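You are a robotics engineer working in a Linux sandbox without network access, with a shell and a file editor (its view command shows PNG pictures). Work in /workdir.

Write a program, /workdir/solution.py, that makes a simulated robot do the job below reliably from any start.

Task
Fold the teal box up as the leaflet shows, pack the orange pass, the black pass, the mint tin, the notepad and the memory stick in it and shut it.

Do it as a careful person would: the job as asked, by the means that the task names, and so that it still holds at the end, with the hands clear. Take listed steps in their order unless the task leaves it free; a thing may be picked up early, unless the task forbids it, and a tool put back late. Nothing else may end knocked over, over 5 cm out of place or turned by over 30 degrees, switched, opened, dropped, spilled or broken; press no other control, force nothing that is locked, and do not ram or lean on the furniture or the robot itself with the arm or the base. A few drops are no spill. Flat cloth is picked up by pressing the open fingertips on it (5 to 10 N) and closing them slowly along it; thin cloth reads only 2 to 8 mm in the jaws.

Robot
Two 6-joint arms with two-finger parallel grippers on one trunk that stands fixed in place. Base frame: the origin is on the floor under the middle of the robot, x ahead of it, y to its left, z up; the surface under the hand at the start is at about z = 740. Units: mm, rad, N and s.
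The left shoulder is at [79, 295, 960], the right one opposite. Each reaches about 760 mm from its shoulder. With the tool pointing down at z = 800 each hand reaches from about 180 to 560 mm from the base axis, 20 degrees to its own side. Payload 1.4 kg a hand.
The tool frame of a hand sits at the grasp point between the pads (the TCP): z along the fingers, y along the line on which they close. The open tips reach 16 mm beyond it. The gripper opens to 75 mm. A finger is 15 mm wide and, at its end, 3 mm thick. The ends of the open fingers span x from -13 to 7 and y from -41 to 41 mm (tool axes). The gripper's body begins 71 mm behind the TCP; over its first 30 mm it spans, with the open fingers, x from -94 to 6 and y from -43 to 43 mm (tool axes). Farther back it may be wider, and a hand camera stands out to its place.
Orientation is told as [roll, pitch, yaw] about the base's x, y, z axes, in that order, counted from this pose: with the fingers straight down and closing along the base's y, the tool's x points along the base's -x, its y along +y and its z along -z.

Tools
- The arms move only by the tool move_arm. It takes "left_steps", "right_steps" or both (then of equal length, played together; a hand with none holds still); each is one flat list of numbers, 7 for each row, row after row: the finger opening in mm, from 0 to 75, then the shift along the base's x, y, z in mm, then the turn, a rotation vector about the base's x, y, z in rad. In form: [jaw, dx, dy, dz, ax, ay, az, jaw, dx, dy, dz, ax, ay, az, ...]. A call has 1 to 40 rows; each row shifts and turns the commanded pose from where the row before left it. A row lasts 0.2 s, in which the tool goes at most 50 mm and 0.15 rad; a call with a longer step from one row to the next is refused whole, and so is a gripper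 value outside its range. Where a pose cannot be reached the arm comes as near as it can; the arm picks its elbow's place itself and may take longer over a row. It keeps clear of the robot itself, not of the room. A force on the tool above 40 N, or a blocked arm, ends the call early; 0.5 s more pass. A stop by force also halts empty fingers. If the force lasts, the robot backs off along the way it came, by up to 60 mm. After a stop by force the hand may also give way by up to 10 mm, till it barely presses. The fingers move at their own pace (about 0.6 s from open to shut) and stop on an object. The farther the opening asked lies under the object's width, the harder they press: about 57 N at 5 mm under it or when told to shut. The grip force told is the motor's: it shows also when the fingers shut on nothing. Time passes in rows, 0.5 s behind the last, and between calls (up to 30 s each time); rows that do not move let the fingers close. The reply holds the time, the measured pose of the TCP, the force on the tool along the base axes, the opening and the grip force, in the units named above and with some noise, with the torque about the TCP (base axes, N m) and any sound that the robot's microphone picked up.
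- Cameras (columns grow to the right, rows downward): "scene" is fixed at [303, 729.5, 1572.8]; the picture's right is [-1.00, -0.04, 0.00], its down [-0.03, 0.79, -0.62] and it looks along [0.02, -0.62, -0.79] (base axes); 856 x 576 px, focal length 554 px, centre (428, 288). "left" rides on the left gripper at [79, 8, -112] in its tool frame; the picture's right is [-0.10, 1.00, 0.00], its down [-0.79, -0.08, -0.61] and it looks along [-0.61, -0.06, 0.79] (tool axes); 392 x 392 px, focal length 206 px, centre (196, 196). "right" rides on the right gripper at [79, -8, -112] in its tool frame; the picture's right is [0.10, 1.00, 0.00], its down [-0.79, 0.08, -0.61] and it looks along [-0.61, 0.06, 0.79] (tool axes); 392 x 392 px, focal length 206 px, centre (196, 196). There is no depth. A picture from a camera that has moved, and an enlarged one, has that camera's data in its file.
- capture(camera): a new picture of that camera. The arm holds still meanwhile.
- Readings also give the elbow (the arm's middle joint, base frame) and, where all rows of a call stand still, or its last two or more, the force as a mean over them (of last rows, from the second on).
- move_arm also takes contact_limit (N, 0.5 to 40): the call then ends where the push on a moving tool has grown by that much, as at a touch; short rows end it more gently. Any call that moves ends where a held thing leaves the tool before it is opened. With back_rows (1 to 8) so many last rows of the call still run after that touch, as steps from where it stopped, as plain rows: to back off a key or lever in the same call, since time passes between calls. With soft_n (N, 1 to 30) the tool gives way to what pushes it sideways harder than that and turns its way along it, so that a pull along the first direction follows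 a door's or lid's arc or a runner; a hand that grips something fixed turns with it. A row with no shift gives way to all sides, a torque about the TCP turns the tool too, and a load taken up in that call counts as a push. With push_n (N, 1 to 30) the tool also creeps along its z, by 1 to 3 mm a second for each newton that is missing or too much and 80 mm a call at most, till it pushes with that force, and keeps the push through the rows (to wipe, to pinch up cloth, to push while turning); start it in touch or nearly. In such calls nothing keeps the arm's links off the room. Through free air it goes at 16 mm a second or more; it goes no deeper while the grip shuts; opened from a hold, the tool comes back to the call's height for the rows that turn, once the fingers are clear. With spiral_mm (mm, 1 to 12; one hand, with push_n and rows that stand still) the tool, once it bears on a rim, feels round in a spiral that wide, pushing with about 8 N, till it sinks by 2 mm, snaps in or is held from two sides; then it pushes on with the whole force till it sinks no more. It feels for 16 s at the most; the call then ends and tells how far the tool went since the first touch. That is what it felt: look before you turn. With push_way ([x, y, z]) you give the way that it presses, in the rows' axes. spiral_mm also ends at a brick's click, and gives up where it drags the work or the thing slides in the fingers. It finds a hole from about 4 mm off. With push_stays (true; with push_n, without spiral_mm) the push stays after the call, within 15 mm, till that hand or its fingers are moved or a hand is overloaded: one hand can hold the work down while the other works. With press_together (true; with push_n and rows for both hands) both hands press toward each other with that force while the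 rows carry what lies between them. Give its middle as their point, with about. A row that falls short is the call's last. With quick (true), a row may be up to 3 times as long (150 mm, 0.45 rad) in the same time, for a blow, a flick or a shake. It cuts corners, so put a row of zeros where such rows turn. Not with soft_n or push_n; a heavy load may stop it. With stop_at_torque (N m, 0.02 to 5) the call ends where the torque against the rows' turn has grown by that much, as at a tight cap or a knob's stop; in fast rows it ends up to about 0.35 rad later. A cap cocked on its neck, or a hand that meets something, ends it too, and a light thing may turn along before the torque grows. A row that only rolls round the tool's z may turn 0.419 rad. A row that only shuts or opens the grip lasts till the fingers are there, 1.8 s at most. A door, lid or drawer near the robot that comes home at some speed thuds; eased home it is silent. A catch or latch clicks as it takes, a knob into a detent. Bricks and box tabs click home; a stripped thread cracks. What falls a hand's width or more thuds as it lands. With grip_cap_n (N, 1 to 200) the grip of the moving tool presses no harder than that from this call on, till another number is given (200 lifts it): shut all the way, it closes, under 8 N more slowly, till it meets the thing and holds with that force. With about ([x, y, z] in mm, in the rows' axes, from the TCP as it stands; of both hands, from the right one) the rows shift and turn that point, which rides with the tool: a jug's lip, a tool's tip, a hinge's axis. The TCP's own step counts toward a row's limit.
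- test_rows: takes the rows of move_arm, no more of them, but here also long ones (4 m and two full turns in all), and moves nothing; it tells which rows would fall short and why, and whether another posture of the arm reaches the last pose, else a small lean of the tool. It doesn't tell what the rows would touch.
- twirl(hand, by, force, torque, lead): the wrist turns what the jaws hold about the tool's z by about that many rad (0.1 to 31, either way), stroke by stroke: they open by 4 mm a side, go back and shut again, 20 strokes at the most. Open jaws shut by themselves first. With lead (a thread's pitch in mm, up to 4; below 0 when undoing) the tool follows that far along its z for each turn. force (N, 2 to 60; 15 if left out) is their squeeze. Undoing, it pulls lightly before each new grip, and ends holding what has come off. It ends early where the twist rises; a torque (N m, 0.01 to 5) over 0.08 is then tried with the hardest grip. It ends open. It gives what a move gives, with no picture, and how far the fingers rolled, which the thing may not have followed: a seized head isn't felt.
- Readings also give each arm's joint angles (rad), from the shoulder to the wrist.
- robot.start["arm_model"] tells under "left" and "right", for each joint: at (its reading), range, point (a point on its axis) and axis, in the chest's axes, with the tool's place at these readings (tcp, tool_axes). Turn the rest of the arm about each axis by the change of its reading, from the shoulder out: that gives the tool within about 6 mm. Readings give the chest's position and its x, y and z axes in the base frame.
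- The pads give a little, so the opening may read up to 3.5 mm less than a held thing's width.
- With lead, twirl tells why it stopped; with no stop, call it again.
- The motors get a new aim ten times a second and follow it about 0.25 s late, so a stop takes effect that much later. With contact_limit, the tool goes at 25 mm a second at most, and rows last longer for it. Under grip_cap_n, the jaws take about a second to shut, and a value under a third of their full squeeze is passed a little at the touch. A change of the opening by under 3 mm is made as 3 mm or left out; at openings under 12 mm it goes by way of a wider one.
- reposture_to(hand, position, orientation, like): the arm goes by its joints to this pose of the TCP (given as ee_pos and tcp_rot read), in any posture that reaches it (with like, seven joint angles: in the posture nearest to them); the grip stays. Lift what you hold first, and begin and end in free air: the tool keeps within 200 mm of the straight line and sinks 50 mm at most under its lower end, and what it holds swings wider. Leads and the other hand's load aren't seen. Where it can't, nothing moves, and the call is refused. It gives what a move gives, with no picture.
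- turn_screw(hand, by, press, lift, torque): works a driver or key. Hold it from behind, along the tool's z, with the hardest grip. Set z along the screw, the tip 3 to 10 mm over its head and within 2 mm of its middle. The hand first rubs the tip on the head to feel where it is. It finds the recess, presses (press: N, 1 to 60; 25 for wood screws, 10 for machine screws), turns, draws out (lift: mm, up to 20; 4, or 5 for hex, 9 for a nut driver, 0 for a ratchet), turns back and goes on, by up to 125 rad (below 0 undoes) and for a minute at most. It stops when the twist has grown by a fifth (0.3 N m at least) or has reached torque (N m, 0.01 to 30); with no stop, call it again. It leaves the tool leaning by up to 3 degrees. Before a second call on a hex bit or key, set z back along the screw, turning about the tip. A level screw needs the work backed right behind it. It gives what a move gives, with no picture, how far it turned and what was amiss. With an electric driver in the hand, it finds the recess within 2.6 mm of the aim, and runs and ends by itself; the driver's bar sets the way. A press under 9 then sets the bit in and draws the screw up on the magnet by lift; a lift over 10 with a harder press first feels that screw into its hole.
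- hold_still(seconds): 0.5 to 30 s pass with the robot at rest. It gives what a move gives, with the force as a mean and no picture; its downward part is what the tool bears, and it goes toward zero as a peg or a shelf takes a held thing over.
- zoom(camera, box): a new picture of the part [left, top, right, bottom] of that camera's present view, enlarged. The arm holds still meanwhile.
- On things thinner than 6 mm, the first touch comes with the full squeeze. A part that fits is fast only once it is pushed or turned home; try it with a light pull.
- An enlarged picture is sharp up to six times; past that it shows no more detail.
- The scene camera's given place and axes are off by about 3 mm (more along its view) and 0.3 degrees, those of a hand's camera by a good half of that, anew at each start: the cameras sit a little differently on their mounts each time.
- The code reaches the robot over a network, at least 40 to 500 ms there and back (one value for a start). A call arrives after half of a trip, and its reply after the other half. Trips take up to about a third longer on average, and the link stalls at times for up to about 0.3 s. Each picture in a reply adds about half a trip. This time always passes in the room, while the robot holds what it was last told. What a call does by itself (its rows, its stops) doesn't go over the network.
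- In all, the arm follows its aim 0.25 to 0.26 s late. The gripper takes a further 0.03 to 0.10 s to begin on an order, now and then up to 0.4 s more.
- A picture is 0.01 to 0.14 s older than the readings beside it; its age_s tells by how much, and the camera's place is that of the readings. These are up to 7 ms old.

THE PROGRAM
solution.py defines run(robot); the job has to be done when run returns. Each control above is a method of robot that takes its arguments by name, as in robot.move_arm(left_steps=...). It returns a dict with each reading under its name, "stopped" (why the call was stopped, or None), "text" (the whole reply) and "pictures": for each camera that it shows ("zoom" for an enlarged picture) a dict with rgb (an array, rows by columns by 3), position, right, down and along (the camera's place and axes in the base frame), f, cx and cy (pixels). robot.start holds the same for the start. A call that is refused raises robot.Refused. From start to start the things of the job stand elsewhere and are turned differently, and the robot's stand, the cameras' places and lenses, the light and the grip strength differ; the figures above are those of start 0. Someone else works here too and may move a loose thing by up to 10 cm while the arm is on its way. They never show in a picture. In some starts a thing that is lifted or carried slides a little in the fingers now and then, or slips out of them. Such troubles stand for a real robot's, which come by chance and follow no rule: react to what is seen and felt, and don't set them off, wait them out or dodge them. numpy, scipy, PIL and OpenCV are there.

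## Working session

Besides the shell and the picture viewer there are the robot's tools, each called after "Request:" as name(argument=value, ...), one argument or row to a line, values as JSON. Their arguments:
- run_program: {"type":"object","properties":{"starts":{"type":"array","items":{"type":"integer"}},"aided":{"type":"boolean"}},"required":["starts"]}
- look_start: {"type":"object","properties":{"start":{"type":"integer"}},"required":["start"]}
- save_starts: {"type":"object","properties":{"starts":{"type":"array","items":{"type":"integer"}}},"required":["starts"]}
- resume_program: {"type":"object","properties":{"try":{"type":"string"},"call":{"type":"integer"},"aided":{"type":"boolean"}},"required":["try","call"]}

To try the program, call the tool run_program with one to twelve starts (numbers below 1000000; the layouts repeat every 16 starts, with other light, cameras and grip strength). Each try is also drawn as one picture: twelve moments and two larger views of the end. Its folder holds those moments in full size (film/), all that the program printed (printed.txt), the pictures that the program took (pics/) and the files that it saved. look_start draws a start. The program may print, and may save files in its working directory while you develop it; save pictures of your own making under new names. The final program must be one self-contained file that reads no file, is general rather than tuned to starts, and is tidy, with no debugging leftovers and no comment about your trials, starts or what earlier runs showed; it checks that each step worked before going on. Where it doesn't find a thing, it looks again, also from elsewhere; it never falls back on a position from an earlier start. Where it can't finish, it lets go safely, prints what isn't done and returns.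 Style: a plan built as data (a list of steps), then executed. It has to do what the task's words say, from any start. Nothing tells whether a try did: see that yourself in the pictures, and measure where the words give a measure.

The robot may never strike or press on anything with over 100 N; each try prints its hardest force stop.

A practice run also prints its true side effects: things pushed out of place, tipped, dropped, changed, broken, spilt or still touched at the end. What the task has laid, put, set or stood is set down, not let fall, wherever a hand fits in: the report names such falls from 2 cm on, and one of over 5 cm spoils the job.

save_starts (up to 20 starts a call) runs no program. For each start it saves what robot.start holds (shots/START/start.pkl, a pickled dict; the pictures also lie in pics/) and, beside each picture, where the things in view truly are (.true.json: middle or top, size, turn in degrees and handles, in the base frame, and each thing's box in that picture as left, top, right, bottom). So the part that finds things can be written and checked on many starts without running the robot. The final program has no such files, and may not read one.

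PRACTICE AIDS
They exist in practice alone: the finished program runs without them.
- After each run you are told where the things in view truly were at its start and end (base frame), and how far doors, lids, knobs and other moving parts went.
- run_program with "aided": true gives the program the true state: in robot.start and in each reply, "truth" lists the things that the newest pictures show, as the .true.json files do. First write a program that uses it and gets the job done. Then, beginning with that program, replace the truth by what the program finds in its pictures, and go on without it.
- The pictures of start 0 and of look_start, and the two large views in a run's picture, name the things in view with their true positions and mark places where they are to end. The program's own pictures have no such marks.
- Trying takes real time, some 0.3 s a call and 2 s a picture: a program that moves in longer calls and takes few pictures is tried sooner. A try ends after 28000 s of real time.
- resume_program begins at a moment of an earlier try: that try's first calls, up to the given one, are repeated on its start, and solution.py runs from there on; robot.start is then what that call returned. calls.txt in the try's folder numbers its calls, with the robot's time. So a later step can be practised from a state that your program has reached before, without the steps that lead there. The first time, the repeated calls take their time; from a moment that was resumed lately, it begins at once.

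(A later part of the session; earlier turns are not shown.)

```bash
cd /workdir; wc -l dev/*.py
```

```text
  282 dev/arms.py
   71 dev/box.py
   49 dev/cal.py
   14 dev/calls.py
   26 dev/exp.py
   19 dev/exp_main.py
  307 dev/folds.py
  197 dev/geo.py
   88 dev/harness.py
    9 dev/load.py
   16 dev/mot0.py
  161 dev/moves.py
   13 dev/pics.py
   13 dev/plan_test.py
   93 dev/room.py
    5 dev/setmain.py
   24 dev/t.py
   29 dev/t2.py
   11 dev/t3.py
   17 dev/tools.py
 1444 total
```

```bash
cd /workdir/dev; cat geo.py arms.py
```

```text
import copy
import itertools
import re
from typing import NamedTuple

import numpy as np
import cv2
from scipy.optimize import least_squares
from scipy.spatial.transform import Rotation

HANDS = ("left", "right")
TABLE = 740.0
CARD = 3.0
DOWN = np.diag([-1.0, 1.0, -1.0])
TIP = np.array([0, 0, 16.0])
UP = np.array([0, 0, 1.0])
FREE = np.zeros(3)


# ---------------------------------------------------------------- geometry

def vec(*a):
    return np.array(a, float)


def unit(a):
    return np.asarray(a, float) / max(np.linalg.norm(a), 1e-9)


def rot(v):
    return cv2.Rodrigues(np.asarray(v, float).reshape(3, 1))[0]


def rotvec(r):
    return Rotation.from_matrix(r).as_rotvec()


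def pose(p=(0, 0, 0), r=None):
    t = np.eye(4)
    t[:3, 3] = p
    if r is not None:
        t[:3, :3] = r
    return t


def inv(t):
    return pose(-t[:3, :3].T @ t[:3, 3], t[:3, :3].T)


def put(t, p):
    return np.asarray(p, float) @ t[:3, :3].T + t[:3, 3]


def turn(point, axis, angle):
    r = rot(np.asarray(axis, float) * angle)
    return pose(point - r @ np.asarray(point, float), r)


def flat_pose(x, y, yaw):
    return pose((x, y, TABLE), rot((0, 0, yaw)))


def yaw_of(t):
    return np.arctan2(t[1, 0], t[0, 0])


def wrap(a):
    return (a + np.pi) % (2 * np.pi) - np.pi


def gap(a, b):
    """The shift and the turn that lead from pose a to pose b."""
    return np.r_[b[:3, 3] - a[:3, 3], rotvec(b[:3, :3] @ a[:3, :3].T)]


def moved(t, d):
    return pose(t[:3, 3] + d[:3], rot(d[3:]) @ t[:3, :3])


def reading(reply, hand):
    r = Rotation.from_euler("xyz", reply[hand + "_tcp_rot"]).as_matrix()
    return pose(reply[hand + "_ee_pos"], r @ DOWN)


class Chain:
    """The six joints of one arm."""

    USED = [0, 1, 3, 4, 5, 6]

    def __init__(self, model):
        self.at = np.array(model["at"])[self.USED]
        self.range = np.array(model["range"])[self.USED]
        self.points = np.array(model["point"])[self.USED] + (0, 0, 960)
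        self.axes = np.array([unit(model["axis"][j]) for j in self.USED])
        u, _, vt = np.linalg.svd(np.array(model["tool_axes"]).T)
        self.tool = pose(np.array(model["tcp"]) + (0, 0, 960), u @ vt)

    def forward(self, q):
        """The tool's pose, and each joint's point and axis."""
        t, points, axes = np.eye(4), [], []
        for p, a, d in zip(self.points, self.axes, q - self.at):
            points.append(put(t, p))
            axes.append(t[:3, :3] @ a)
            t = t @ turn(p, a, d)
        return t @ self.tool, np.array(points), np.array(axes)

    def solve(self, goal, q):
        """The joint angles for a pose, found from q on, and the miss in mm."""
        q = np.array(q, float)
        for _ in range(40):
            t, points, axes = self.forward(q)
            miss = gap(t, goal) * (1, 1, 1, 200, 200, 200)
            if np.linalg.norm(miss) < 0.05:
                break
            jac = np.c_[np.cross(axes, t[:3, 3] - points), 200 * axes].T
            step = np.linalg.solve(jac.T @ jac + 25 * np.eye(6), jac.T @ miss)
            q = np.clip(q + step / max(1, np.abs(step).max() / 0.4), *self.range.T)
        return q, np.linalg.norm(miss)


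# ---------------------------------------------------------------- pictures

class View:
    """A picture with the pose and the lens of its camera."""

    def __init__(self, picture):
        self.rgb = np.asarray(picture["rgb"])[..., :3].astype(np.float32)
        u, _, vt = np.linalg.svd(np.c_[picture["right"], picture["down"], picture["along"]])
        self.pose = pose(picture["position"], u @ vt)
        self.f = picture["f"]
        self.centre = vec(picture["cx"], picture["cy"]) - 0.5
        r, g, b = np.moveaxis(self.rgb, 2, 0)
        self.tint = (g + b) / 2 - r
        r, g, b = np.moveaxis(cv2.GaussianBlur(self.rgb, (0, 0), 0.8), 2, 0)
        self.teal = (np.minimum(g, b) - r > 0.2 * g + 3) & (b > 0.72 * g) & (b < 1.45 * g)

    def project(self, points, camera=None):
        p = put(inv(self.pose if camera is None else camera), points)
        return self.centre + self.f * p[..., :2] / np.maximum(p[..., 2:], 1.0)

    def inside(self, px, margin=1):
        h, w = self.tint.shape
        return (px > margin).all(-1) & (px[..., 0] < w - 1 - margin) & (px[..., 1] < h - 1 - margin)


def sample(image, px):
    px = np.clip(px, -10, 3000).astype(np.float32)
    shape = px.shape[:-1]
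    px = px.reshape(-1, shape[-1] if len(shape) > 1 else 1, 2)
    out = cv2.remap(image.astype(np.float32), px[..., 0], px[..., 1], cv2.INTER_LINEAR)
    return out.reshape(shape + image.shape[2:])


HALF_OUTLINE = [(0, -202), (41.5, -202), (42.5, -205.2), (74.5, -205.2), (75.5, -202), (100.3, -202), (103.5, -145),
                (109.5, -145), (109.5, -147.7), (147.3, -147.7), (157.1, -127.5), (157.1, -88.6), (159.1, -88.6),
                (159.1, 88.6), (157.1, 88.6), (157.1, 127.5), (147.3, 147.7), (109.5, 147.7), (102.3, 151), (112, 153.5),
                (121.5, 159.5), (129, 168.5), (138, 184), (146.2, 199), (146.2, 292.7), (102.3, 309.7),
                (102.3, 317.7), (97.3, 317.7), (85.2, 361.5), (0, 361.5)]
OUTLINE = np.array(HALF_OUTLINE[1:-1] + [(-u, v) for u, v in HALF_OUTLINE[-2:0:-1]])


def outline_marks(spacing=5.0):
    """Points on the flat blank's longer straight edges, with their outward normals."""
    points, normals = [], []
    for a, b in zip(OUTLINE, np.roll(OUTLINE, -1, 0)):
        length = np.linalg.norm(b - a)
        if length > 20:
            t = (b - a) / length
            for s in np.arange(4, length - 3, spacing):
                points.append([*(a + s * t), CARD])
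                normals.append([t[1], -t[0], 0])
    return np.array(points), np.array(normals)


def teal_edges(view, camera, points, normals, reach):
    """Where the teal ends along each normal: indices, pixels and the normals in the picture."""
    px = view.project(points, camera)
    along = view.project(points + np.cross(normals, (0, 0, 1)), camera) - px
    n = along[:, ::-1] * (1, -1) / np.maximum(np.linalg.norm(along, axis=1, keepdims=True), 1e-9)
    n *= np.sign(((view.project(points + normals, camera) - px) * n).sum(1))[:, None]
    steps = np.arange(-reach - 4, reach + 4.01, 0.5)
    lines = px[:, None] + steps[None, :, None] * n[:, None]
    tint, teal = sample(view.tint, lines), sample(view.teal, lines) > 0.5
    light = sample(view.rgb[..., 0], lines)
    seen = view.inside(lines)
    found, where = [], []
    for i in range(len(px)):
        ends = [k for k in np.flatnonzero(teal[i, :-1] & ~teal[i, 1:]) if 8 <= k < len(steps) - 9
                and teal[i, k - 8:k].all() and not teal[i, k + 1:k + 9].any() and seen[i, k - 8:k + 9].all()
                and light[i, k + 6:k + 9].mean() > 1.6 * light[i, k - 8:k - 4].mean() + 8]
        if ends:
            k = min(ends, key=lambda k: abs(steps[k]))
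            high, low = tint[i, k - 8:k - 5].mean(), tint[i, k + 6:k + 9].mean()
            share = np.clip((tint[i, k - 5:k + 6] - low) / max(high - low, 1), 0, 1)
            found.append(i)
            where.append(px[i] + n[i] * (steps[k - 5] - 0.25 + 0.5 * share.sum()))
    return np.array(found, int), np.array(where).reshape(-1, 2), n[found]

# ---------------------------------------------------------------- arms

class Arm:
    """One arm: what it was told, what it reads, and how it truly stands for a reading."""

    MASSES = (1.2, 0.9, 0.45, 0.4, 0.6)
    STIFFNESS = vec(80, 80, 80, 15, 15, 15)
    FRICTION = np.radians([0.17, 0.42, 0.42, 0.27, 0.25, 0.28])
    push = np.zeros(3)
    aim = None
    SAG = np.radians([0, 0.07, 0.04, 0.43, 0.7, 0.05])
    PLAY_LOADED = np.radians([0, 0, 0, 0.12, 0.06, 0.06])
    PLAY_MOVED = np.radians([-0.12, -0.02, -0.02, -0.01, -0.05, -0.04])
    # joint zeros, shift and lean of the shoulder, shift and turn of the camera, more sag in joints 2 to 4
    USUAL = np.r_[np.zeros(10), -0.017, np.zeros(10)]
    SPREAD = np.r_[0.012, 0.015, 0.015, 0.05, 0.035, 0.04, 12, 3, 2.5, 0.003, 0.006, 0.002,
                   1.2, 1.5, 2.0, 0.002, 0.002, 0.002, 0.0004, 0.001, 0.002]

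    def __init__(self, hand, start):
        self.hand = hand
        self.side = 1 if hand == "left" else -1
        self.chain = Chain(start["arm_model"][hand])
        self.errors = self.USUAL.copy()
        self.q = self.chain.at
        self.way = np.zeros(6)
        self.note(start)
        self.told, self.jaw = self.read, 75.0
        self.goal = self.now()
        self.trim = np.zeros(6)

    def note(self, reply):
        q = np.array(reply[self.hand + "_joint angles"])[Chain.USED]
        self.way = np.where(np.abs(q - self.q) > 0.006, np.sign(q - self.q), self.way)
        self.q, self.read = q, reading(reply, self.hand)
        self.force = np.array(reply[self.hand + "_contact_force"])
        self.width = reply[self.hand + "_grip_width"]

    def load(self, q):
        """The torque of the arm's own weight on each joint."""
        t, p, axes = self.chain.forward(q)
        centres = np.array([*(p[1:4] + p[2:5]) / 2, p[5], put(t, (-40, 0, -90))])
        weights = np.outer(self.MASSES, (0, 0, -0.0098))
        return np.r_[0, [axes[j] @ np.cross(centres[j - 1:] - p[j], weights[j - 1:]).sum(0) for j in range(1, 6)]]

    def effort(self, q, push):
        """The torque that each joint needs for a push of the fingertips."""
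        t, p, axes = self.chain.forward(q)
        return np.cross(axes, put(t, (0, 0, 16)) - p) @ push / 1000

    def bent(self, q, load, way, errors):
        """The tool's true pose at these joint readings."""
        q = q + errors[:6] + (self.SAG + np.r_[0, errors[18:21], 0, 0]) * load
        q = q + self.PLAY_LOADED * np.tanh(load / 0.05) + self.PLAY_MOVED * way
        foot = self.chain.points[0]
        return pose(foot + errors[6:9], rot(errors[9:12])) @ pose(-foot) @ self.chain.forward(q)[0]

    def stance(self):
        """All that is needed to tell the present true pose under any errors."""
        return self.q, self.load(self.q) - self.effort(self.q, self.push), self.way, inv(self.chain.forward(self.q)[0]) @ self.read

    def now(self):
        q, load, way, rest = self.stance()
        return self.bent(q, load, way, self.errors) @ rest

    def camera(self, stance, mount, errors):
        q, load, way, rest = stance
        return self.bent(q, load, way, errors) @ rest @ pose(errors[12:15], rot(errors[15:18])) @ mount

    def order(self, goal, push, aim):
        """The pose to command for a true pose and a push. An aim is the joint angles meant and the way they last went."""
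        q, way = aim
        told = self.chain.forward(q)[0]
        for _ in range(3):
            told = moved(told, gap(self.bent(q, self.load(q) - self.effort(q, push), way, self.errors), goal))
            q, miss = self.chain.solve(told, q)
            if miss > 10:
                break
        way = np.clip(way + (q - aim[0]) / 0.002, -1, 1)
        if miss < 1:
            told = self.chain.forward(q + self.effort(q, push) / self.STIFFNESS + self.FRICTION * way)[0]
        return told, (q, way)

    def state(self):
        return self.told, self.goal, self.push, self.jaw

    def plan(self, points):
        """The states after each row of a move through these points."""
        states = [self.state()]
        self.aim = self.aim or (self.q, self.way)
        for point in points:
            _, last, before, jaw = states[-1]
            jaw = jaw if point.jaw is None else float(np.clip(point.jaw, 0, 75))
            steps = between(last, point.pose, point.pace, 0.14, np.linalg.norm(point.push - before) / min(point.pace / 2, 4))
            for k, goal in enumerate(steps):
                push = before + (point.push - before) * (k + 1) / len(steps)
                order, self.aim = self.order(moved(goal, self.trim), push, self.aim)
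                states += [(step, goal, push, jaw) for step in between(states[-1][0], order, 48, 0.148)]
        return states[1:]

    def reach(self, goal):
        """How far inside its joint ranges the arm is at a true pose; below 0 where it can't get there."""
        q = vec(self.side * -np.arctan2(goal[1, 3] - 300 * self.side, goal[0, 3] - 60), 0.4, 1.8, 0.6, 1.57, 0)
        q, miss = self.chain.solve(goal, q)
        low, high = self.chain.range.T
        return min((q - low).min(), (high - q).min(), q[2] - 0.6) if miss < 1 else -miss / 100


def between(a, b, mm, rad, least=1):
    """Evenly spaced poses after a, up to b."""
    d = gap(a, b)
    n = int(max(1, np.ceil(least), np.ceil(np.linalg.norm(d[:3]) / mm), np.ceil(np.linalg.norm(d[3:]) / rad)))
    return [moved(a, d * (k + 1) / n) for k in range(n)]


class Point(NamedTuple):
    """A pose of a hand, its push there, its pace toward it (mm a row), the box then, the way that matters, and the jaws."""
    pose: np.ndarray
    push: np.ndarray = FREE
    pace: float = 15.0
    box: object = None
    way: np.ndarray = None
    jaw: float = None

    def shifted(self, shift, pace=None):
        return self._replace(pose=pose(shift) @ self.pose, pace=pace or self.pace)

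    def clear(self, shift, pace=15.0):
        return self._replace(pose=pose(shift) @ self.pose, push=FREE, pace=pace)

    def hover(self, height=72.0):
        return self.clear(UP * max(TABLE + height - put(self.pose, TIP)[2], 10), 25.0)


class Body:
    """Moves both arms through true poses and takes pictures."""

    def __init__(self, robot):
        self.robot = robot
        self.arm = {hand: Arm(hand, robot.start) for hand in HANDS}
        self.reply = robot.start
        self.heard = ""
        self.scene = np.eye(4)

    def move(self, paths, **options):
        """Takes each hand through its list of points. Returns why it was stopped, or None."""
        plans = {hand: self.arm[hand].plan(path) for hand, path in paths.items()}
        count = max(map(len, plans.values()))
        for first in range(0, count, 40):
            chunks = {hand: [self.arm[hand].state()] + (plan + plan[-1:] * count)[first:min(first + 40, count)]
                      for hand, plan in plans.items()}
            self.take(self.robot.move_arm(**options, **{
                hand + "_steps": [round(float(x), 5) for a, b in zip(chunk, chunk[1:]) for x in (b[3], *gap(a[0], b[0]))]
                for hand, chunk in chunks.items()}))
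            for hand, chunk in chunks.items():
                arm = self.arm[hand]
                short = re.search(hand + r" hand out of reach.*?row (\d+)", self.reply["text"])
                arm.told, arm.goal, arm.push, arm.jaw = chunk[int(short[1]) - 1 if short else -1]
                if self.reply["stopped"]:
                    line = [(p, b[3]) for a, b in zip(chunk, chunk[1:]) for p in between(a[0], b[0], 0.5, 0.004)]
                    arm.told, arm.jaw = min(line, key=lambda p: np.linalg.norm(gap(p[0], arm.read) * (1, 1, 1, 100, 100, 100)))
                    arm.trim, arm.push, arm.aim = np.zeros(6), FREE, None
                    arm.goal = moved(arm.now(), gap(arm.read, arm.told))
            if self.reply["stopped"] or "out of reach" in self.reply["text"]:
                say("STOP", self.reply["stopped"], [l[:5]+l[l.find("can:")+4:] for l in self.reply["text"].split("\n") if "out of reach" in l])
                return self.reply["stopped"] or "out of reach"
        return None

    def take(self, reply):
        self.reply = reply
        self.heard += " ".join(line for line in reply["text"].split("\n") if "sound" in line or "heard" in line)
        for arm in self.arm.values():
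            arm.note(reply)

    def go(self, hand, *path, **options):
        return self.move({hand: [p if isinstance(p, Point) else Point(p, pace=45) for p in path]}, **options)

    def anchor(self, hand):
        """Makes sure of the commanded pose, by giving it outright."""
        arm = self.arm[hand]
        told = arm.read
        self.take(self.robot.reposture_to(hand=hand, position=told[:3, 3].tolist(), like=self.reply[hand + "_joint angles"],
                                          orientation=Rotation.from_matrix(told[:3, :3] @ DOWN).as_euler("xyz").tolist()))
        say('anchor', hand, gap(arm.read, told)[:3], self.reply['text'][:0])
        arm.told, arm.goal, arm.trim, arm.push, arm.aim = told, arm.now(), np.zeros(6), FREE, None

    def look(self, camera, box=None):
        """A picture with its camera's true pose."""
        reply = self.robot.capture(camera=camera) if box is None else self.robot.zoom(camera=camera, box=box)
        view = View(reply["pictures"][camera if box is None else "zoom"])
        if camera == "scene":
            view.pose = view.pose @ self.scene
        else:
            arm = self.arm[camera]
            view.stance, view.mount = arm.stance(), inv(arm.read) @ view.pose
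            view.pose = arm.camera(view.stance, view.mount, arm.errors)
        return view


def tool(yaw, lean=0.0, toward=0.0):
    """The tool turned by yaw from straight down, its fingers then swung by lean toward a compass direction (degrees)."""
    yaw, lean, toward = np.radians([yaw, lean, toward])
    return rot(lean * vec(np.sin(toward), -np.cos(toward), 0)) @ rot((0, 0, yaw)) @ DOWN


def at(point, r, tip=(0, 0, 16)):
    """The tool's pose that puts a point of the tool at a point of the room."""
    return pose(np.asarray(point, float) - r @ np.asarray(tip, float), r)


def raised(t, dz):
    return pose((0, 0, dz)) @ t


# ---------------------------------------------------------------- finding the blank, and the robot's own errors

def find_blank(view):
    """The flat blank's pose from a picture of the whole table, and the share of it that was seen."""
    cell = 5.0
    x, y = np.meshgrid(np.arange(-150, 1150, cell), np.arange(-900, 900, cell))
    px = view.project(np.dstack([x, y, np.full_like(x, TABLE + CARD)]))
    teal = sample(view.teal, px) * view.inside(px)
    best = (-np.inf, None)
    for yaw in np.radians(np.arange(0, 360, 3)):
        shape = np.zeros((171, 171), np.uint8)
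        corners = OUTLINE @ rot((0, 0, yaw))[:2, :2].T / cell + 85
        cv2.fillPoly(shape, [np.round(corners * 16).astype(np.int32)], 1, shift=4)
        pattern = 2.5 * shape - 1.5 * cv2.dilate(shape, np.ones((9, 9), np.uint8))
        _, score, _, (i, j) = cv2.minMaxLoc(cv2.matchTemplate(teal.astype(np.float32), pattern.astype(np.float32), cv2.TM_CCORR))
        best = max(best, (score / shape.sum(), (x[0, i + 85], y[j + 85, 0], yaw)), key=lambda b: b[0])
    place = np.array(best[1])
    marks, normals = outline_marks()
    for reach in (8, 4, 3):
        frame = flat_pose(*place)
        i, px, n = teal_edges(view, view.pose, put(frame, marks), normals @ frame[:3, :3].T, reach)
        if len(i) > 20:
            place = least_squares(lambda p: ((view.project(put(flat_pose(*p), marks[i])) - px) * n).sum(1),
                                  place, loss="cauchy", x_scale=(1, 1, 0.005)).x
    return flat_pose(*place), best[0]


def match_outline(view, frame):
    """The blank's edges in a picture whose camera may be some degrees off: marks, pixels and normals."""
    marks, normals = outline_marks()
    points, ways = put(frame, marks), normals @ frame[:3, :3].T
    inner, outer = view.project(points - 7 * ways), view.project(points + 7 * ways)
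    shifts = np.stack(np.meshgrid(*[np.arange(-36, 37, 3)] * 2), -1).reshape(-1, 1, 2)
    best = (-1, None)
    for roll in np.radians(np.arange(-6, 7, 2)):
        r = rot((0, 0, roll))[:2, :2]
        a, b = [(p - view.centre) @ r.T + view.centre + shifts for p in (inner, outer)]
        hits = (sample(view.teal, a) * (1 - sample(view.teal, b)) * view.inside(a) * view.inside(b)).sum(1)
        k = hits.argmax()
        best = max(best, (hits[k], vec(shifts[k, 0, 1] / view.f, -shifts[k, 0, 0] / view.f, -roll)), key=lambda b: b[0])
    spread = vec(10, 10, 10, 0.06, 0.06, 0.06)
    x = np.r_[0, 0, 0, best[1]]
    camera = lambda x: view.pose @ pose(x[:3], rot(x[3:]))
    for reach, noise in ((12, 3), (8, 1.5), (4, 0.6), (3, 0.4)):
        i, px, n = teal_edges(view, camera(x), points, ways, reach)
        if len(i) < 40:
            return None
        off = lambda x: ((view.project(points[i], camera(x)) - px) * n).sum(1)
        x = least_squares(lambda x: np.r_[off(x) / noise, x / spread], x, loss="cauchy", x_scale=spread).x
    good = np.abs(off(x)) < 1.2
    return (marks[i][good], px[good], n[good]) if good.mean() > 0.8 else None


def fit_arm(arm, shots, frame):
    """Sets the arm's errors to those that best explain its camera's pictures. Returns each picture's misfit (px)."""
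    def offsets(x):
        errors = Arm.USUAL + x[:-1] * Arm.SPREAD
        return [((view.project(put(frame, marks[::2]), arm.camera(view.stance, view.mount, errors)) - px[::2]) * n[::2]).sum(1)
                + 0.4 * x[-1] - 0.4 for view, (marks, px, n) in shots]

    def misfit(x):
        return np.r_[np.concatenate([off / np.sqrt(1.5 ** 2 + np.mean(off ** 2)) for off in offsets(x)]), x]

    x = least_squares(lambda x: np.r_[np.concatenate(offsets(x)) / 10, x], np.zeros(len(Arm.USUAL) + 1), max_nfev=6).x
    x = least_squares(misfit, x, max_nfev=20).x
    arm.errors = Arm.USUAL + x[:-1] * Arm.SPREAD
    arm.goal = moved(arm.now(), gap(arm.read, arm.told))
    return np.array([np.sqrt(np.mean(off ** 2)) for off in offsets(x)])
```

```bash
cd /workdir/dev; cat box.py room.py
```

```text
# ---------------------------------------------------------------- the box

def _mirrored(half):
    return half + [(x, -y) for x, y in half[::-1]]


_SIDE = _mirrored([(0, 88.3), (52.5, 88.3)])
_EAR = [(0, 23.8), (59.4, 23.8), (59.4, -14), (39.2, -23.8), (0, -23.8)]
_WING = [(0, 80), (10, 77.7), (19.5, 71.7), (27, 62.7), (36, 47.2), (44.2, 32.2), (44.2, -61.5), (0, -78.5)]
_flip = lambda outline: [(x, -y) for x, y in outline[::-1]]
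# Each panel: its parent, the middle of its crease and its heading in the parent's axes, and its outline in its own
# axes (x away from the crease, z toward the inside of the box).
PANELS = {
    "floor": (None, (0, 0), 0, _mirrored([(-106.6, 91.6), (106.6, 91.6)])),
    "left side": ("floor", (-106.6, 0), 180, _SIDE),
    "right side": ("floor", (106.6, 0), 0, _SIDE),
    "left front ear": ("left side", (26.7, 88.3), 90, _EAR),
    "right front ear": ("right side", (26.7, -88.3), -90, _flip(_EAR)),
    "left back ear": ("left side", (26.7, -88.3), -90, _flip(_EAR)),
    "right back ear": ("right side", (26.7, 88.3), 90, _EAR),
    "front wall": ("floor", (0, -91.6), -90, _mirrored([(0, 108), (53.4, 108)])),
    "wall top": ("front wall", (53.4, 0), 0, _mirrored([(0, 103.5), (6.7, 103.5)])),
    "inner wall": ("wall top", (6.7, 0), 0, _mirrored([(0, 103.5), (50.3, 100.3)])),
    "back wall": ("floor", (0, 91.7), 90, _mirrored([(0, 108), (52.8, 108)])),
    "lid": ("back wall", (52.8, 0), 0, _mirrored([(0, 102), (173.2, 102)])),
    "left lid wing": ("lid", (86.7, 102), 90, _WING),
    "right lid wing": ("lid", (86.7, -102), -90, _flip(_WING)),
    "lid flap": ("lid", (173.2, 0), 0, _mirrored([(0, 97.3), (43.8, 85.2)])),
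}
NAMES = list(PANELS)
BOUNDS = np.array([[[*np.min(p[3], 0), -CARD / 2], [*np.max(p[3], 0), CARD / 2]] for p in PANELS.values()])
LENGTH = dict(zip(NAMES, BOUNDS[:, 1, 0]))


class Box:
    """Where the box stands, and how far each crease is folded (degrees)."""

    def __init__(self, frame, angles=None):
        self.frame = frame
        self.angles = dict.fromkeys(NAMES, 0.0) | (angles or {})
        self.creases, self.poses = {}, {}
        for name, (parent, (x, y), heading, _) in PANELS.items():
            base = self.poses[parent] if parent else frame @ pose((0, 0, CARD / 2))
            self.creases[name] = base @ pose((x, y, 0), rot((0, 0, np.radians(heading))))
            self.poses[name] = self.creases[name] @ pose(r=rot((0, -np.radians(self.angles[name]), 0)))

    def folded(self, angles):
        return Box(self.frame, self.angles | angles)

    def distances(self, points):
        """From each point to each panel."""
        poses = np.array(list(self.poses.values()))
        local = np.einsum("...pj,pjk->...pk", points[..., None, :] - poses[:, :3, 3], poses[:, :3, :3])
        return np.linalg.norm(local - np.clip(local, BOUNDS[:, 0], BOUNDS[:, 1]), axis=-1)


def rest_after(peak):
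    """The angle to which a crease springs back."""
    return np.interp(peak, (14, 130, 150, 170), (0, 69.5, 84, 92))


def moment(box, name, angle):
    """What it takes (N mm) to hold a crease at an angle."""
    low, high = BOUNDS[NAMES.index(name), :, 1]
    return 0.023 * (high - low) * (angle - max(box.angles[name], rest_after(angle)))


def sprung(box, loaded):
    """The box after a load is gone."""
    return box.folded({name: max(box.angles[name], rest_after(angle)) for name, angle in loaded.angles.items()})

# ---------------------------------------------------------------- keeping clear

FINGER_BALLS = np.array([(x, z, r) for z, r, xs in ((13, 2.5, (-3, 3)), (3, 3, (-11, -4, 3)), (-10, 5, (-23, -10, 2)),
                         (-25, 8, (-36, -18, 0)), (-42, 11, (-55, -30, -4)), (-55, 14, (-88, -62, -35, -7))) for x in xs])
HAND_BALLS = np.array([(x, y, -74, 17) for x in (-81, -43, -5) for y in (-52, -18, 18, 52)]
                      + [(-44.5, 0, z, 32) for z in (-105, -140, -175)] + [(-85, 0, -100, 14)]
                      + [(x, 0, -125, 9) for x in (0, 25, 50)] + [(84, 0, -122, 24)])
FINGERS = 2 * len(FINGER_BALLS)
RADII = np.r_[FINGER_BALLS[:, 2], FINGER_BALLS[:, 2], HAND_BALLS[:, 3], 38, 42, [36] * 5, 48]
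# The closed fingers' edges: x and half thickness at each z of the tool.
_Z = np.arange(16, -56, -2.0)
FINGER_EDGES = np.array([(x, side * np.interp(-z, (-16, 0, 15, 40, 55), (3, 6, 12, 22, 30)), z) for z in _Z for side in (-1, 1)
                         for x in (6.5, -np.interp(-z, (-16, 0, 20, 40, 55), (6, 18, 38, 60, 100)))])


def posture(arm, poses):
    """For true poses: the joint angles, how far they lie inside their ranges, and the elbow, wrist joint and wrist."""
    r = poses[..., :3, :3]
    wrist = poses[..., :3, 3] - r @ vec(44.1, 0, 166.3)
    d = wrist - vec(60, 300 * arm.side, 960) - arm.errors[6:9]
    bearing = np.arctan2(d[..., 1], d[..., 0])
    out = np.stack([np.cos(bearing), np.sin(bearing), 0 * bearing], -1)
    across = (np.cross((0, 0, 1), out)[..., None, :] @ r)[..., 0, :]
    pitch = np.arctan2((out * r[..., 2]).sum(-1), r[..., 2, 2]) % (2 * np.pi)
    x, z = np.hypot(d[..., 0], d[..., 1]) - 20 - 74 * np.sin(pitch), d[..., 2] - 74 * np.cos(pitch)
    fold = (x ** 2 + z ** 2 - 264 ** 2 - 252.2 ** 2) / (2 * 264 * 252.2)
    bend = np.arccos(np.clip(fold, -1, 1))
    upper = np.arctan2(x, z) - np.arctan2(252.2 * np.sin(bend), 264 + 252.2 * np.cos(bend))
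    q = np.stack([-arm.side * bearing, upper, bend + 0.24, pitch - upper - bend - 0.24,
                  np.pi / 2 + arm.side * np.arcsin(across[..., 2]), -arm.side * np.arctan2(across[..., 0], across[..., 1])], -1)
    low, high = arm.chain.range.T
    inside = np.minimum(q - arm.errors[:6] - low, high - q + arm.errors[:6]).min(-1)
    inside = np.minimum(inside, np.where(fold < 1, bend - 0.45, 0.55 - fold))
    along = lambda angle: out * np.sin(angle)[..., None] + vec(0, 0, 1) * np.cos(angle)[..., None]
    joint = wrist - 74 * along(pitch)
    return q, inside, (joint - 252.2 * along(upper + bend), joint, wrist, along(pitch + np.pi / 2))


def balls(arm, poses, jaw):
    """The middles of balls that fill the hand and the forearm, and how far the joints lie inside their ranges."""
    x, z, r = FINGER_BALLS.T
    local = np.r_[np.c_[x, jaw / 2 + r, z], np.c_[x, -jaw / 2 - r, z], HAND_BALLS[:, :3]]
    hand = poses[..., None, :3, 3] + local @ np.swapaxes(poses[..., :3, :3], -1, -2)
    _, inside, (elbow, joint, wrist, normal) = posture(arm, poses)
    links = [wrist - 45 * normal] + [joint + (elbow - joint) * k / 6 for k in range(7)]
    return np.concatenate([hand, np.stack(links, -2)], -2), inside


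def ordered(arm, point, jaw):
    """The balls where the controller takes the hand to be: it sees the command, which lies beyond a pushing hand."""
    q = posture(arm, point.pose)[0] - arm.errors[:6]
    return balls(arm, arm.chain.forward(q + arm.effort(q, point.push) / Arm.STIFFNESS)[0], jaw)


def apart(a, b):
    """The least gap between two hands' balls, over all their poses."""
    square = (a ** 2).sum(-1)[..., None] + (b ** 2).sum(-1)[..., None, :] - 2 * a @ np.swapaxes(b, -1, -2)
    return (np.sqrt(np.maximum(square, 0)) - RADII[:, None] - RADII).min()


def off_stand(centres):
    return np.hypot(np.maximum(centres[..., 0] - 140, 0), np.maximum(centres[..., 2] - 880, 0)) - 18 - RADII


class Room:
    """What the hands have to keep clear of. A score of 1 is ample room; below 0 they touch."""

    def __init__(self, box):
        self.box = box
        self.far = np.inf
        self.things = {}

    def score(self, centres, inside, box=None, touched=(), low=False):
        """For each pose of a hand; touched names what its fingers are meant to meet."""
        x, y, z = np.moveaxis(centres, -1, 0)
        shoulder = np.hypot(np.hypot(x - 60, np.abs(y) - 300), np.maximum(np.abs(z - 950) - 50, 0)) - 55
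        gaps = (box or self.box).distances(centres) - RADII[:, None]
        for name in touched:
            if name in NAMES:
                gaps[..., :FINGERS, NAMES.index(name)] = np.inf
        table = z - TABLE - RADII
        if low:
            table[..., :FINGERS][..., RADII[:FINGERS] < 6] = np.inf
        small = np.where(RADII < 10, 6.0, 14.0)
        terms = [off_stand(centres) / 25, (shoulder - RADII) / 45, gaps.min(-1) / small, table / small,
                 ((self.far - x) * 0.85 + 0.53 * (z - TABLE) - RADII) / 20]
        for name, (centre, radius) in self.things.items():
            if name not in touched:
                flat = np.maximum(np.hypot(x - centre[0], y - centre[1]) - radius, 0)
                terms.append((np.hypot(flat, np.maximum(z - TABLE - 20, 0)) - RADII) / small)
        self.terms = [float(inside.min() / 0.3)] + [float(t.min()) for t in terms]
        return np.minimum(np.min(terms, (0, -1)), inside / 0.3)
```

```bash
cd /workdir/dev; cat moves.py
```

```text
# ---------------------------------------------------------------- choosing and making moves

class Trouble(Exception):
    """A step can't go on as planned."""


class Stroke:
    """One way for a hand to do something, as named lists of points."""

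    def __init__(self, hand, jaw, touched, dislike, **parts):
        self.hand, self.jaw, self.touched, self.dislike = hand, jaw, touched, dislike
        self.__dict__.update(parts)
        self.points = sum(parts.values(), [])
        self.poses = np.array([point.pose for point in self.points])


def grid(*values):
    return itertools.product(*values)


def touching(box, name, r, tip, way):
    """The pose in which the closed fingers, slid back along way from the place tip, just touch a panel."""
    edges = FINGER_EDGES @ r.T
    origin = tip - r[:, 2] * 16
    origin[2] = tip[2] - edges[:, 2].min()
    panel = inv(box.poses[name])
    d = panel[:3, :3] @ way
    t = (BOUNDS[NAMES.index(name)][:, None] - put(panel, origin + edges)) / np.where(np.abs(d) < 1e-6, 1e-6, d)
    enter, leave = t.min(0).max(1), t.max(0).min(1)
    return pose(origin + way * (leave[enter < leave].max() if (enter < leave).any() else 0), r)


class Hands:
    """Picks among ways to do a thing the one with the most room, and takes the hands there."""

    def __init__(self, body, room):
        self.body, self.room, self.arm = body, room, body.arm

    def rate(self, strokes, keep=40):
        """The best strokes that leave room, each with its balls and its score."""
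        for s in strokes:
            s.score = min(posture(self.arm[s.hand], s.poses)[1].min() / 0.3, 1) - s.dislike
        rated = []
        for s in sorted(strokes, key=lambda s: -s.score):
            if s.score < -0.5 or len(rated) >= keep and s.score <= rated[keep - 1].score:
                break
            s.balls, inside = map(np.array, zip(*[balls(self.arm[s.hand], p.pose, p.jaw or s.jaw) for p in s.points]))
            s.room = min(1, *[self.room.score(c, i, p.box, s.touched, True) for c, i, p in zip(s.balls, inside, s.points)])
            if s.room > 0:
                s.ordered, inside = map(np.array, zip(*[ordered(self.arm[s.hand], p, p.jaw or s.jaw) for p in s.points]))
                s.room = min(s.room, inside.min() / 0.1, off_stand(s.ordered).min() / 12)
            s.score = s.room - s.dislike
            rated = sorted(rated + [s], key=lambda s: -s.score)
        return [s for s in rated[:keep] if s.room > 0]

    def choose(self, works, holds=None, together=False):
        """The best stroke, or the best pair of strokes for the two hands."""
        best = (-np.inf, None)
        for hand in HANDS:
            others = holds and self.rate([s for s in holds if s.hand != hand], 120)
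            for work in self.rate([s for s in works if s.hand == hand]):
                if holds is None:
                    best = max(best, (work.score, work), key=lambda b: b[0])
                for hold in others or ():
                    if min(work.room, hold.room) - work.dislike - hold.dislike > best[0]:
                        when = slice(None) if together else 3
                        room = min(work.room, hold.room, apart(work.balls, hold.balls[when]) / 40)
                        room = min(room, (apart(work.ordered, hold.ordered[when]) - 15) / 25) if room > 0 else room
                        if room > 0:
                            best = max(best, (room - work.dislike - hold.dislike, (work, hold)), key=lambda b: b[0])
        if best[1] is None:
            raise Trouble("no room for the hands")
        say("choose", round(best[0], 2), *[f"{s.hand} {np.array(getattr(s, 'tag', 0)).round()} {s.room:.2f}" for s in (best[1] if holds else [best[1]])])
        return best[1]

    def route(self, hand, start, goal, jaw, other):
        """The best way from one pose to another, past the other hand's balls, and its score."""
        arm = self.arm[hand]
        ends = posture(arm, np.array([start, goal]))[0]
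        count = int(max(np.abs(ends[1] - ends[0]).max() / 0.12, np.linalg.norm(gap(start, goal)[:3]) / 30)) + 1
        t = np.linspace(0, 1, count + 1)
        line = np.array([pose(arm.errors[6:9]) @ arm.chain.forward(ends[0] + k * (ends[1] - ends[0]))[0] for k in t])
        line[0], line[-1] = start, goal
        best = (-np.inf, None)
        for k, (back, aside, up) in enumerate(DETOURS):
            path = line.copy()
            path[:, :3, 3] += np.minimum(1.3 * np.sin(np.pi * t), 1)[:, None] * vec(-back, aside * arm.side, up)
            centres, inside = balls(arm, path, jaw)
            room = np.minimum(self.room.score(centres, inside), [apart(c, other) / 40 for c in centres])
            wanted = min(1, room[0], room[-1])
            best = max(best, (room.min() - 0.03 * k, list(path[1:])), key=lambda b: b[0])
            if room.min() > wanted - 0.1:
                break
        return best

    def arrive(self, goals, jaws=None):
        """Takes the hands to these poses, one after the other, by way of their resting places where that is safer."""
        jaws = {hand: arm.jaw for hand, arm in self.arm.items()} | (jaws or {})
        direct = list(goals.items())
        plans = [direct, direct[::-1]] + [[(hand, PARK[hand])] + order for order in (direct, direct[::-1]) for hand in goals]
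        best = (-np.inf, None)
        for plan in plans[::len(goals) % 2 + 1]:
            where, legs = {hand: arm.goal for hand, arm in self.arm.items()}, []
            for hand, goal in plan:
                other = HANDS[hand == "left"]
                blocking = balls(self.arm[other], where[other], max(jaws[other], self.arm[other].jaw))[0]
                legs.append((*self.route(hand, where[hand], goal, max(jaws[hand], self.arm[hand].jaw), blocking), hand))
                where[hand] = goal
            best = max(best, (min(leg[0] for leg in legs) - 0.05 * len(legs), legs), key=lambda b: b[0])
            if best[0] > 0.5:
                break
        if best[0] < 0.3: say("route", round(best[0], 2))
        for _, path, hand in best[1]:
            self.arm[hand].trim = np.zeros(6)
            self.follow(hand, [Point(step, pace=48, jaw=jaws[hand]) for step in path], grip_cap_n=200)

    def alone(self, work):
        """Takes one hand to the start of its stroke and the other out of the way."""
        other = HANDS[work.hand == "left"]
        away = {other: PARK[other]} if np.linalg.norm(gap(self.arm[other].goal, PARK[other])[:3]) > 30 else {}
        self.arrive(away | {work.hand: work.poses[0]}, {work.hand: work.jaw})

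    @staticmethod
    def must(stopped):
        if stopped:
            raise Trouble(f"the arm was stopped ({stopped})")

    def follow(self, hand, points, **options):
        self.must(self.body.go(hand, *points, **options))

    def lag(self, hand):
        arm = self.arm[hand]
        return put(arm.goal, TIP) - put(arm.now(), TIP)

    def trace(self, hand, point, within=np.inf):
        """Goes to a point, and makes up for what the fingertips fell short along its way."""
        for _ in range(5):
            self.follow(hand, [point])
            short = self.lag(hand) @ point.way
            if np.isfinite(within) and short < within:
                break
            self.arm[hand].trim[:3] += point.way * np.clip(0.8 * short, -5, 8)
            if short < within:
                break
        return short

    def retreat(self):
        """Takes the pushes off and lifts both hands clear, after a step went wrong."""
        for hand, arm in sorted(self.arm.items(), key=lambda item: -item[1].push[2]):
            arm.trim = np.zeros(6)
            self.body.go(hand, Point(arm.goal), Point(arm.goal).hover(110))
        for hand in HANDS:
            self.body.anchor(hand)

    def relax(self, hand, points):
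        self.arm[hand].trim = np.zeros(6)
        self.follow(hand, points)


DETOURS = [(0, 0, 0), (0, 0, 50), (40, 0, 100), (0, 90, 40), (40, 90, 110), (60, 0, 170), (50, 180, 90), (80, 120, 190)]
```

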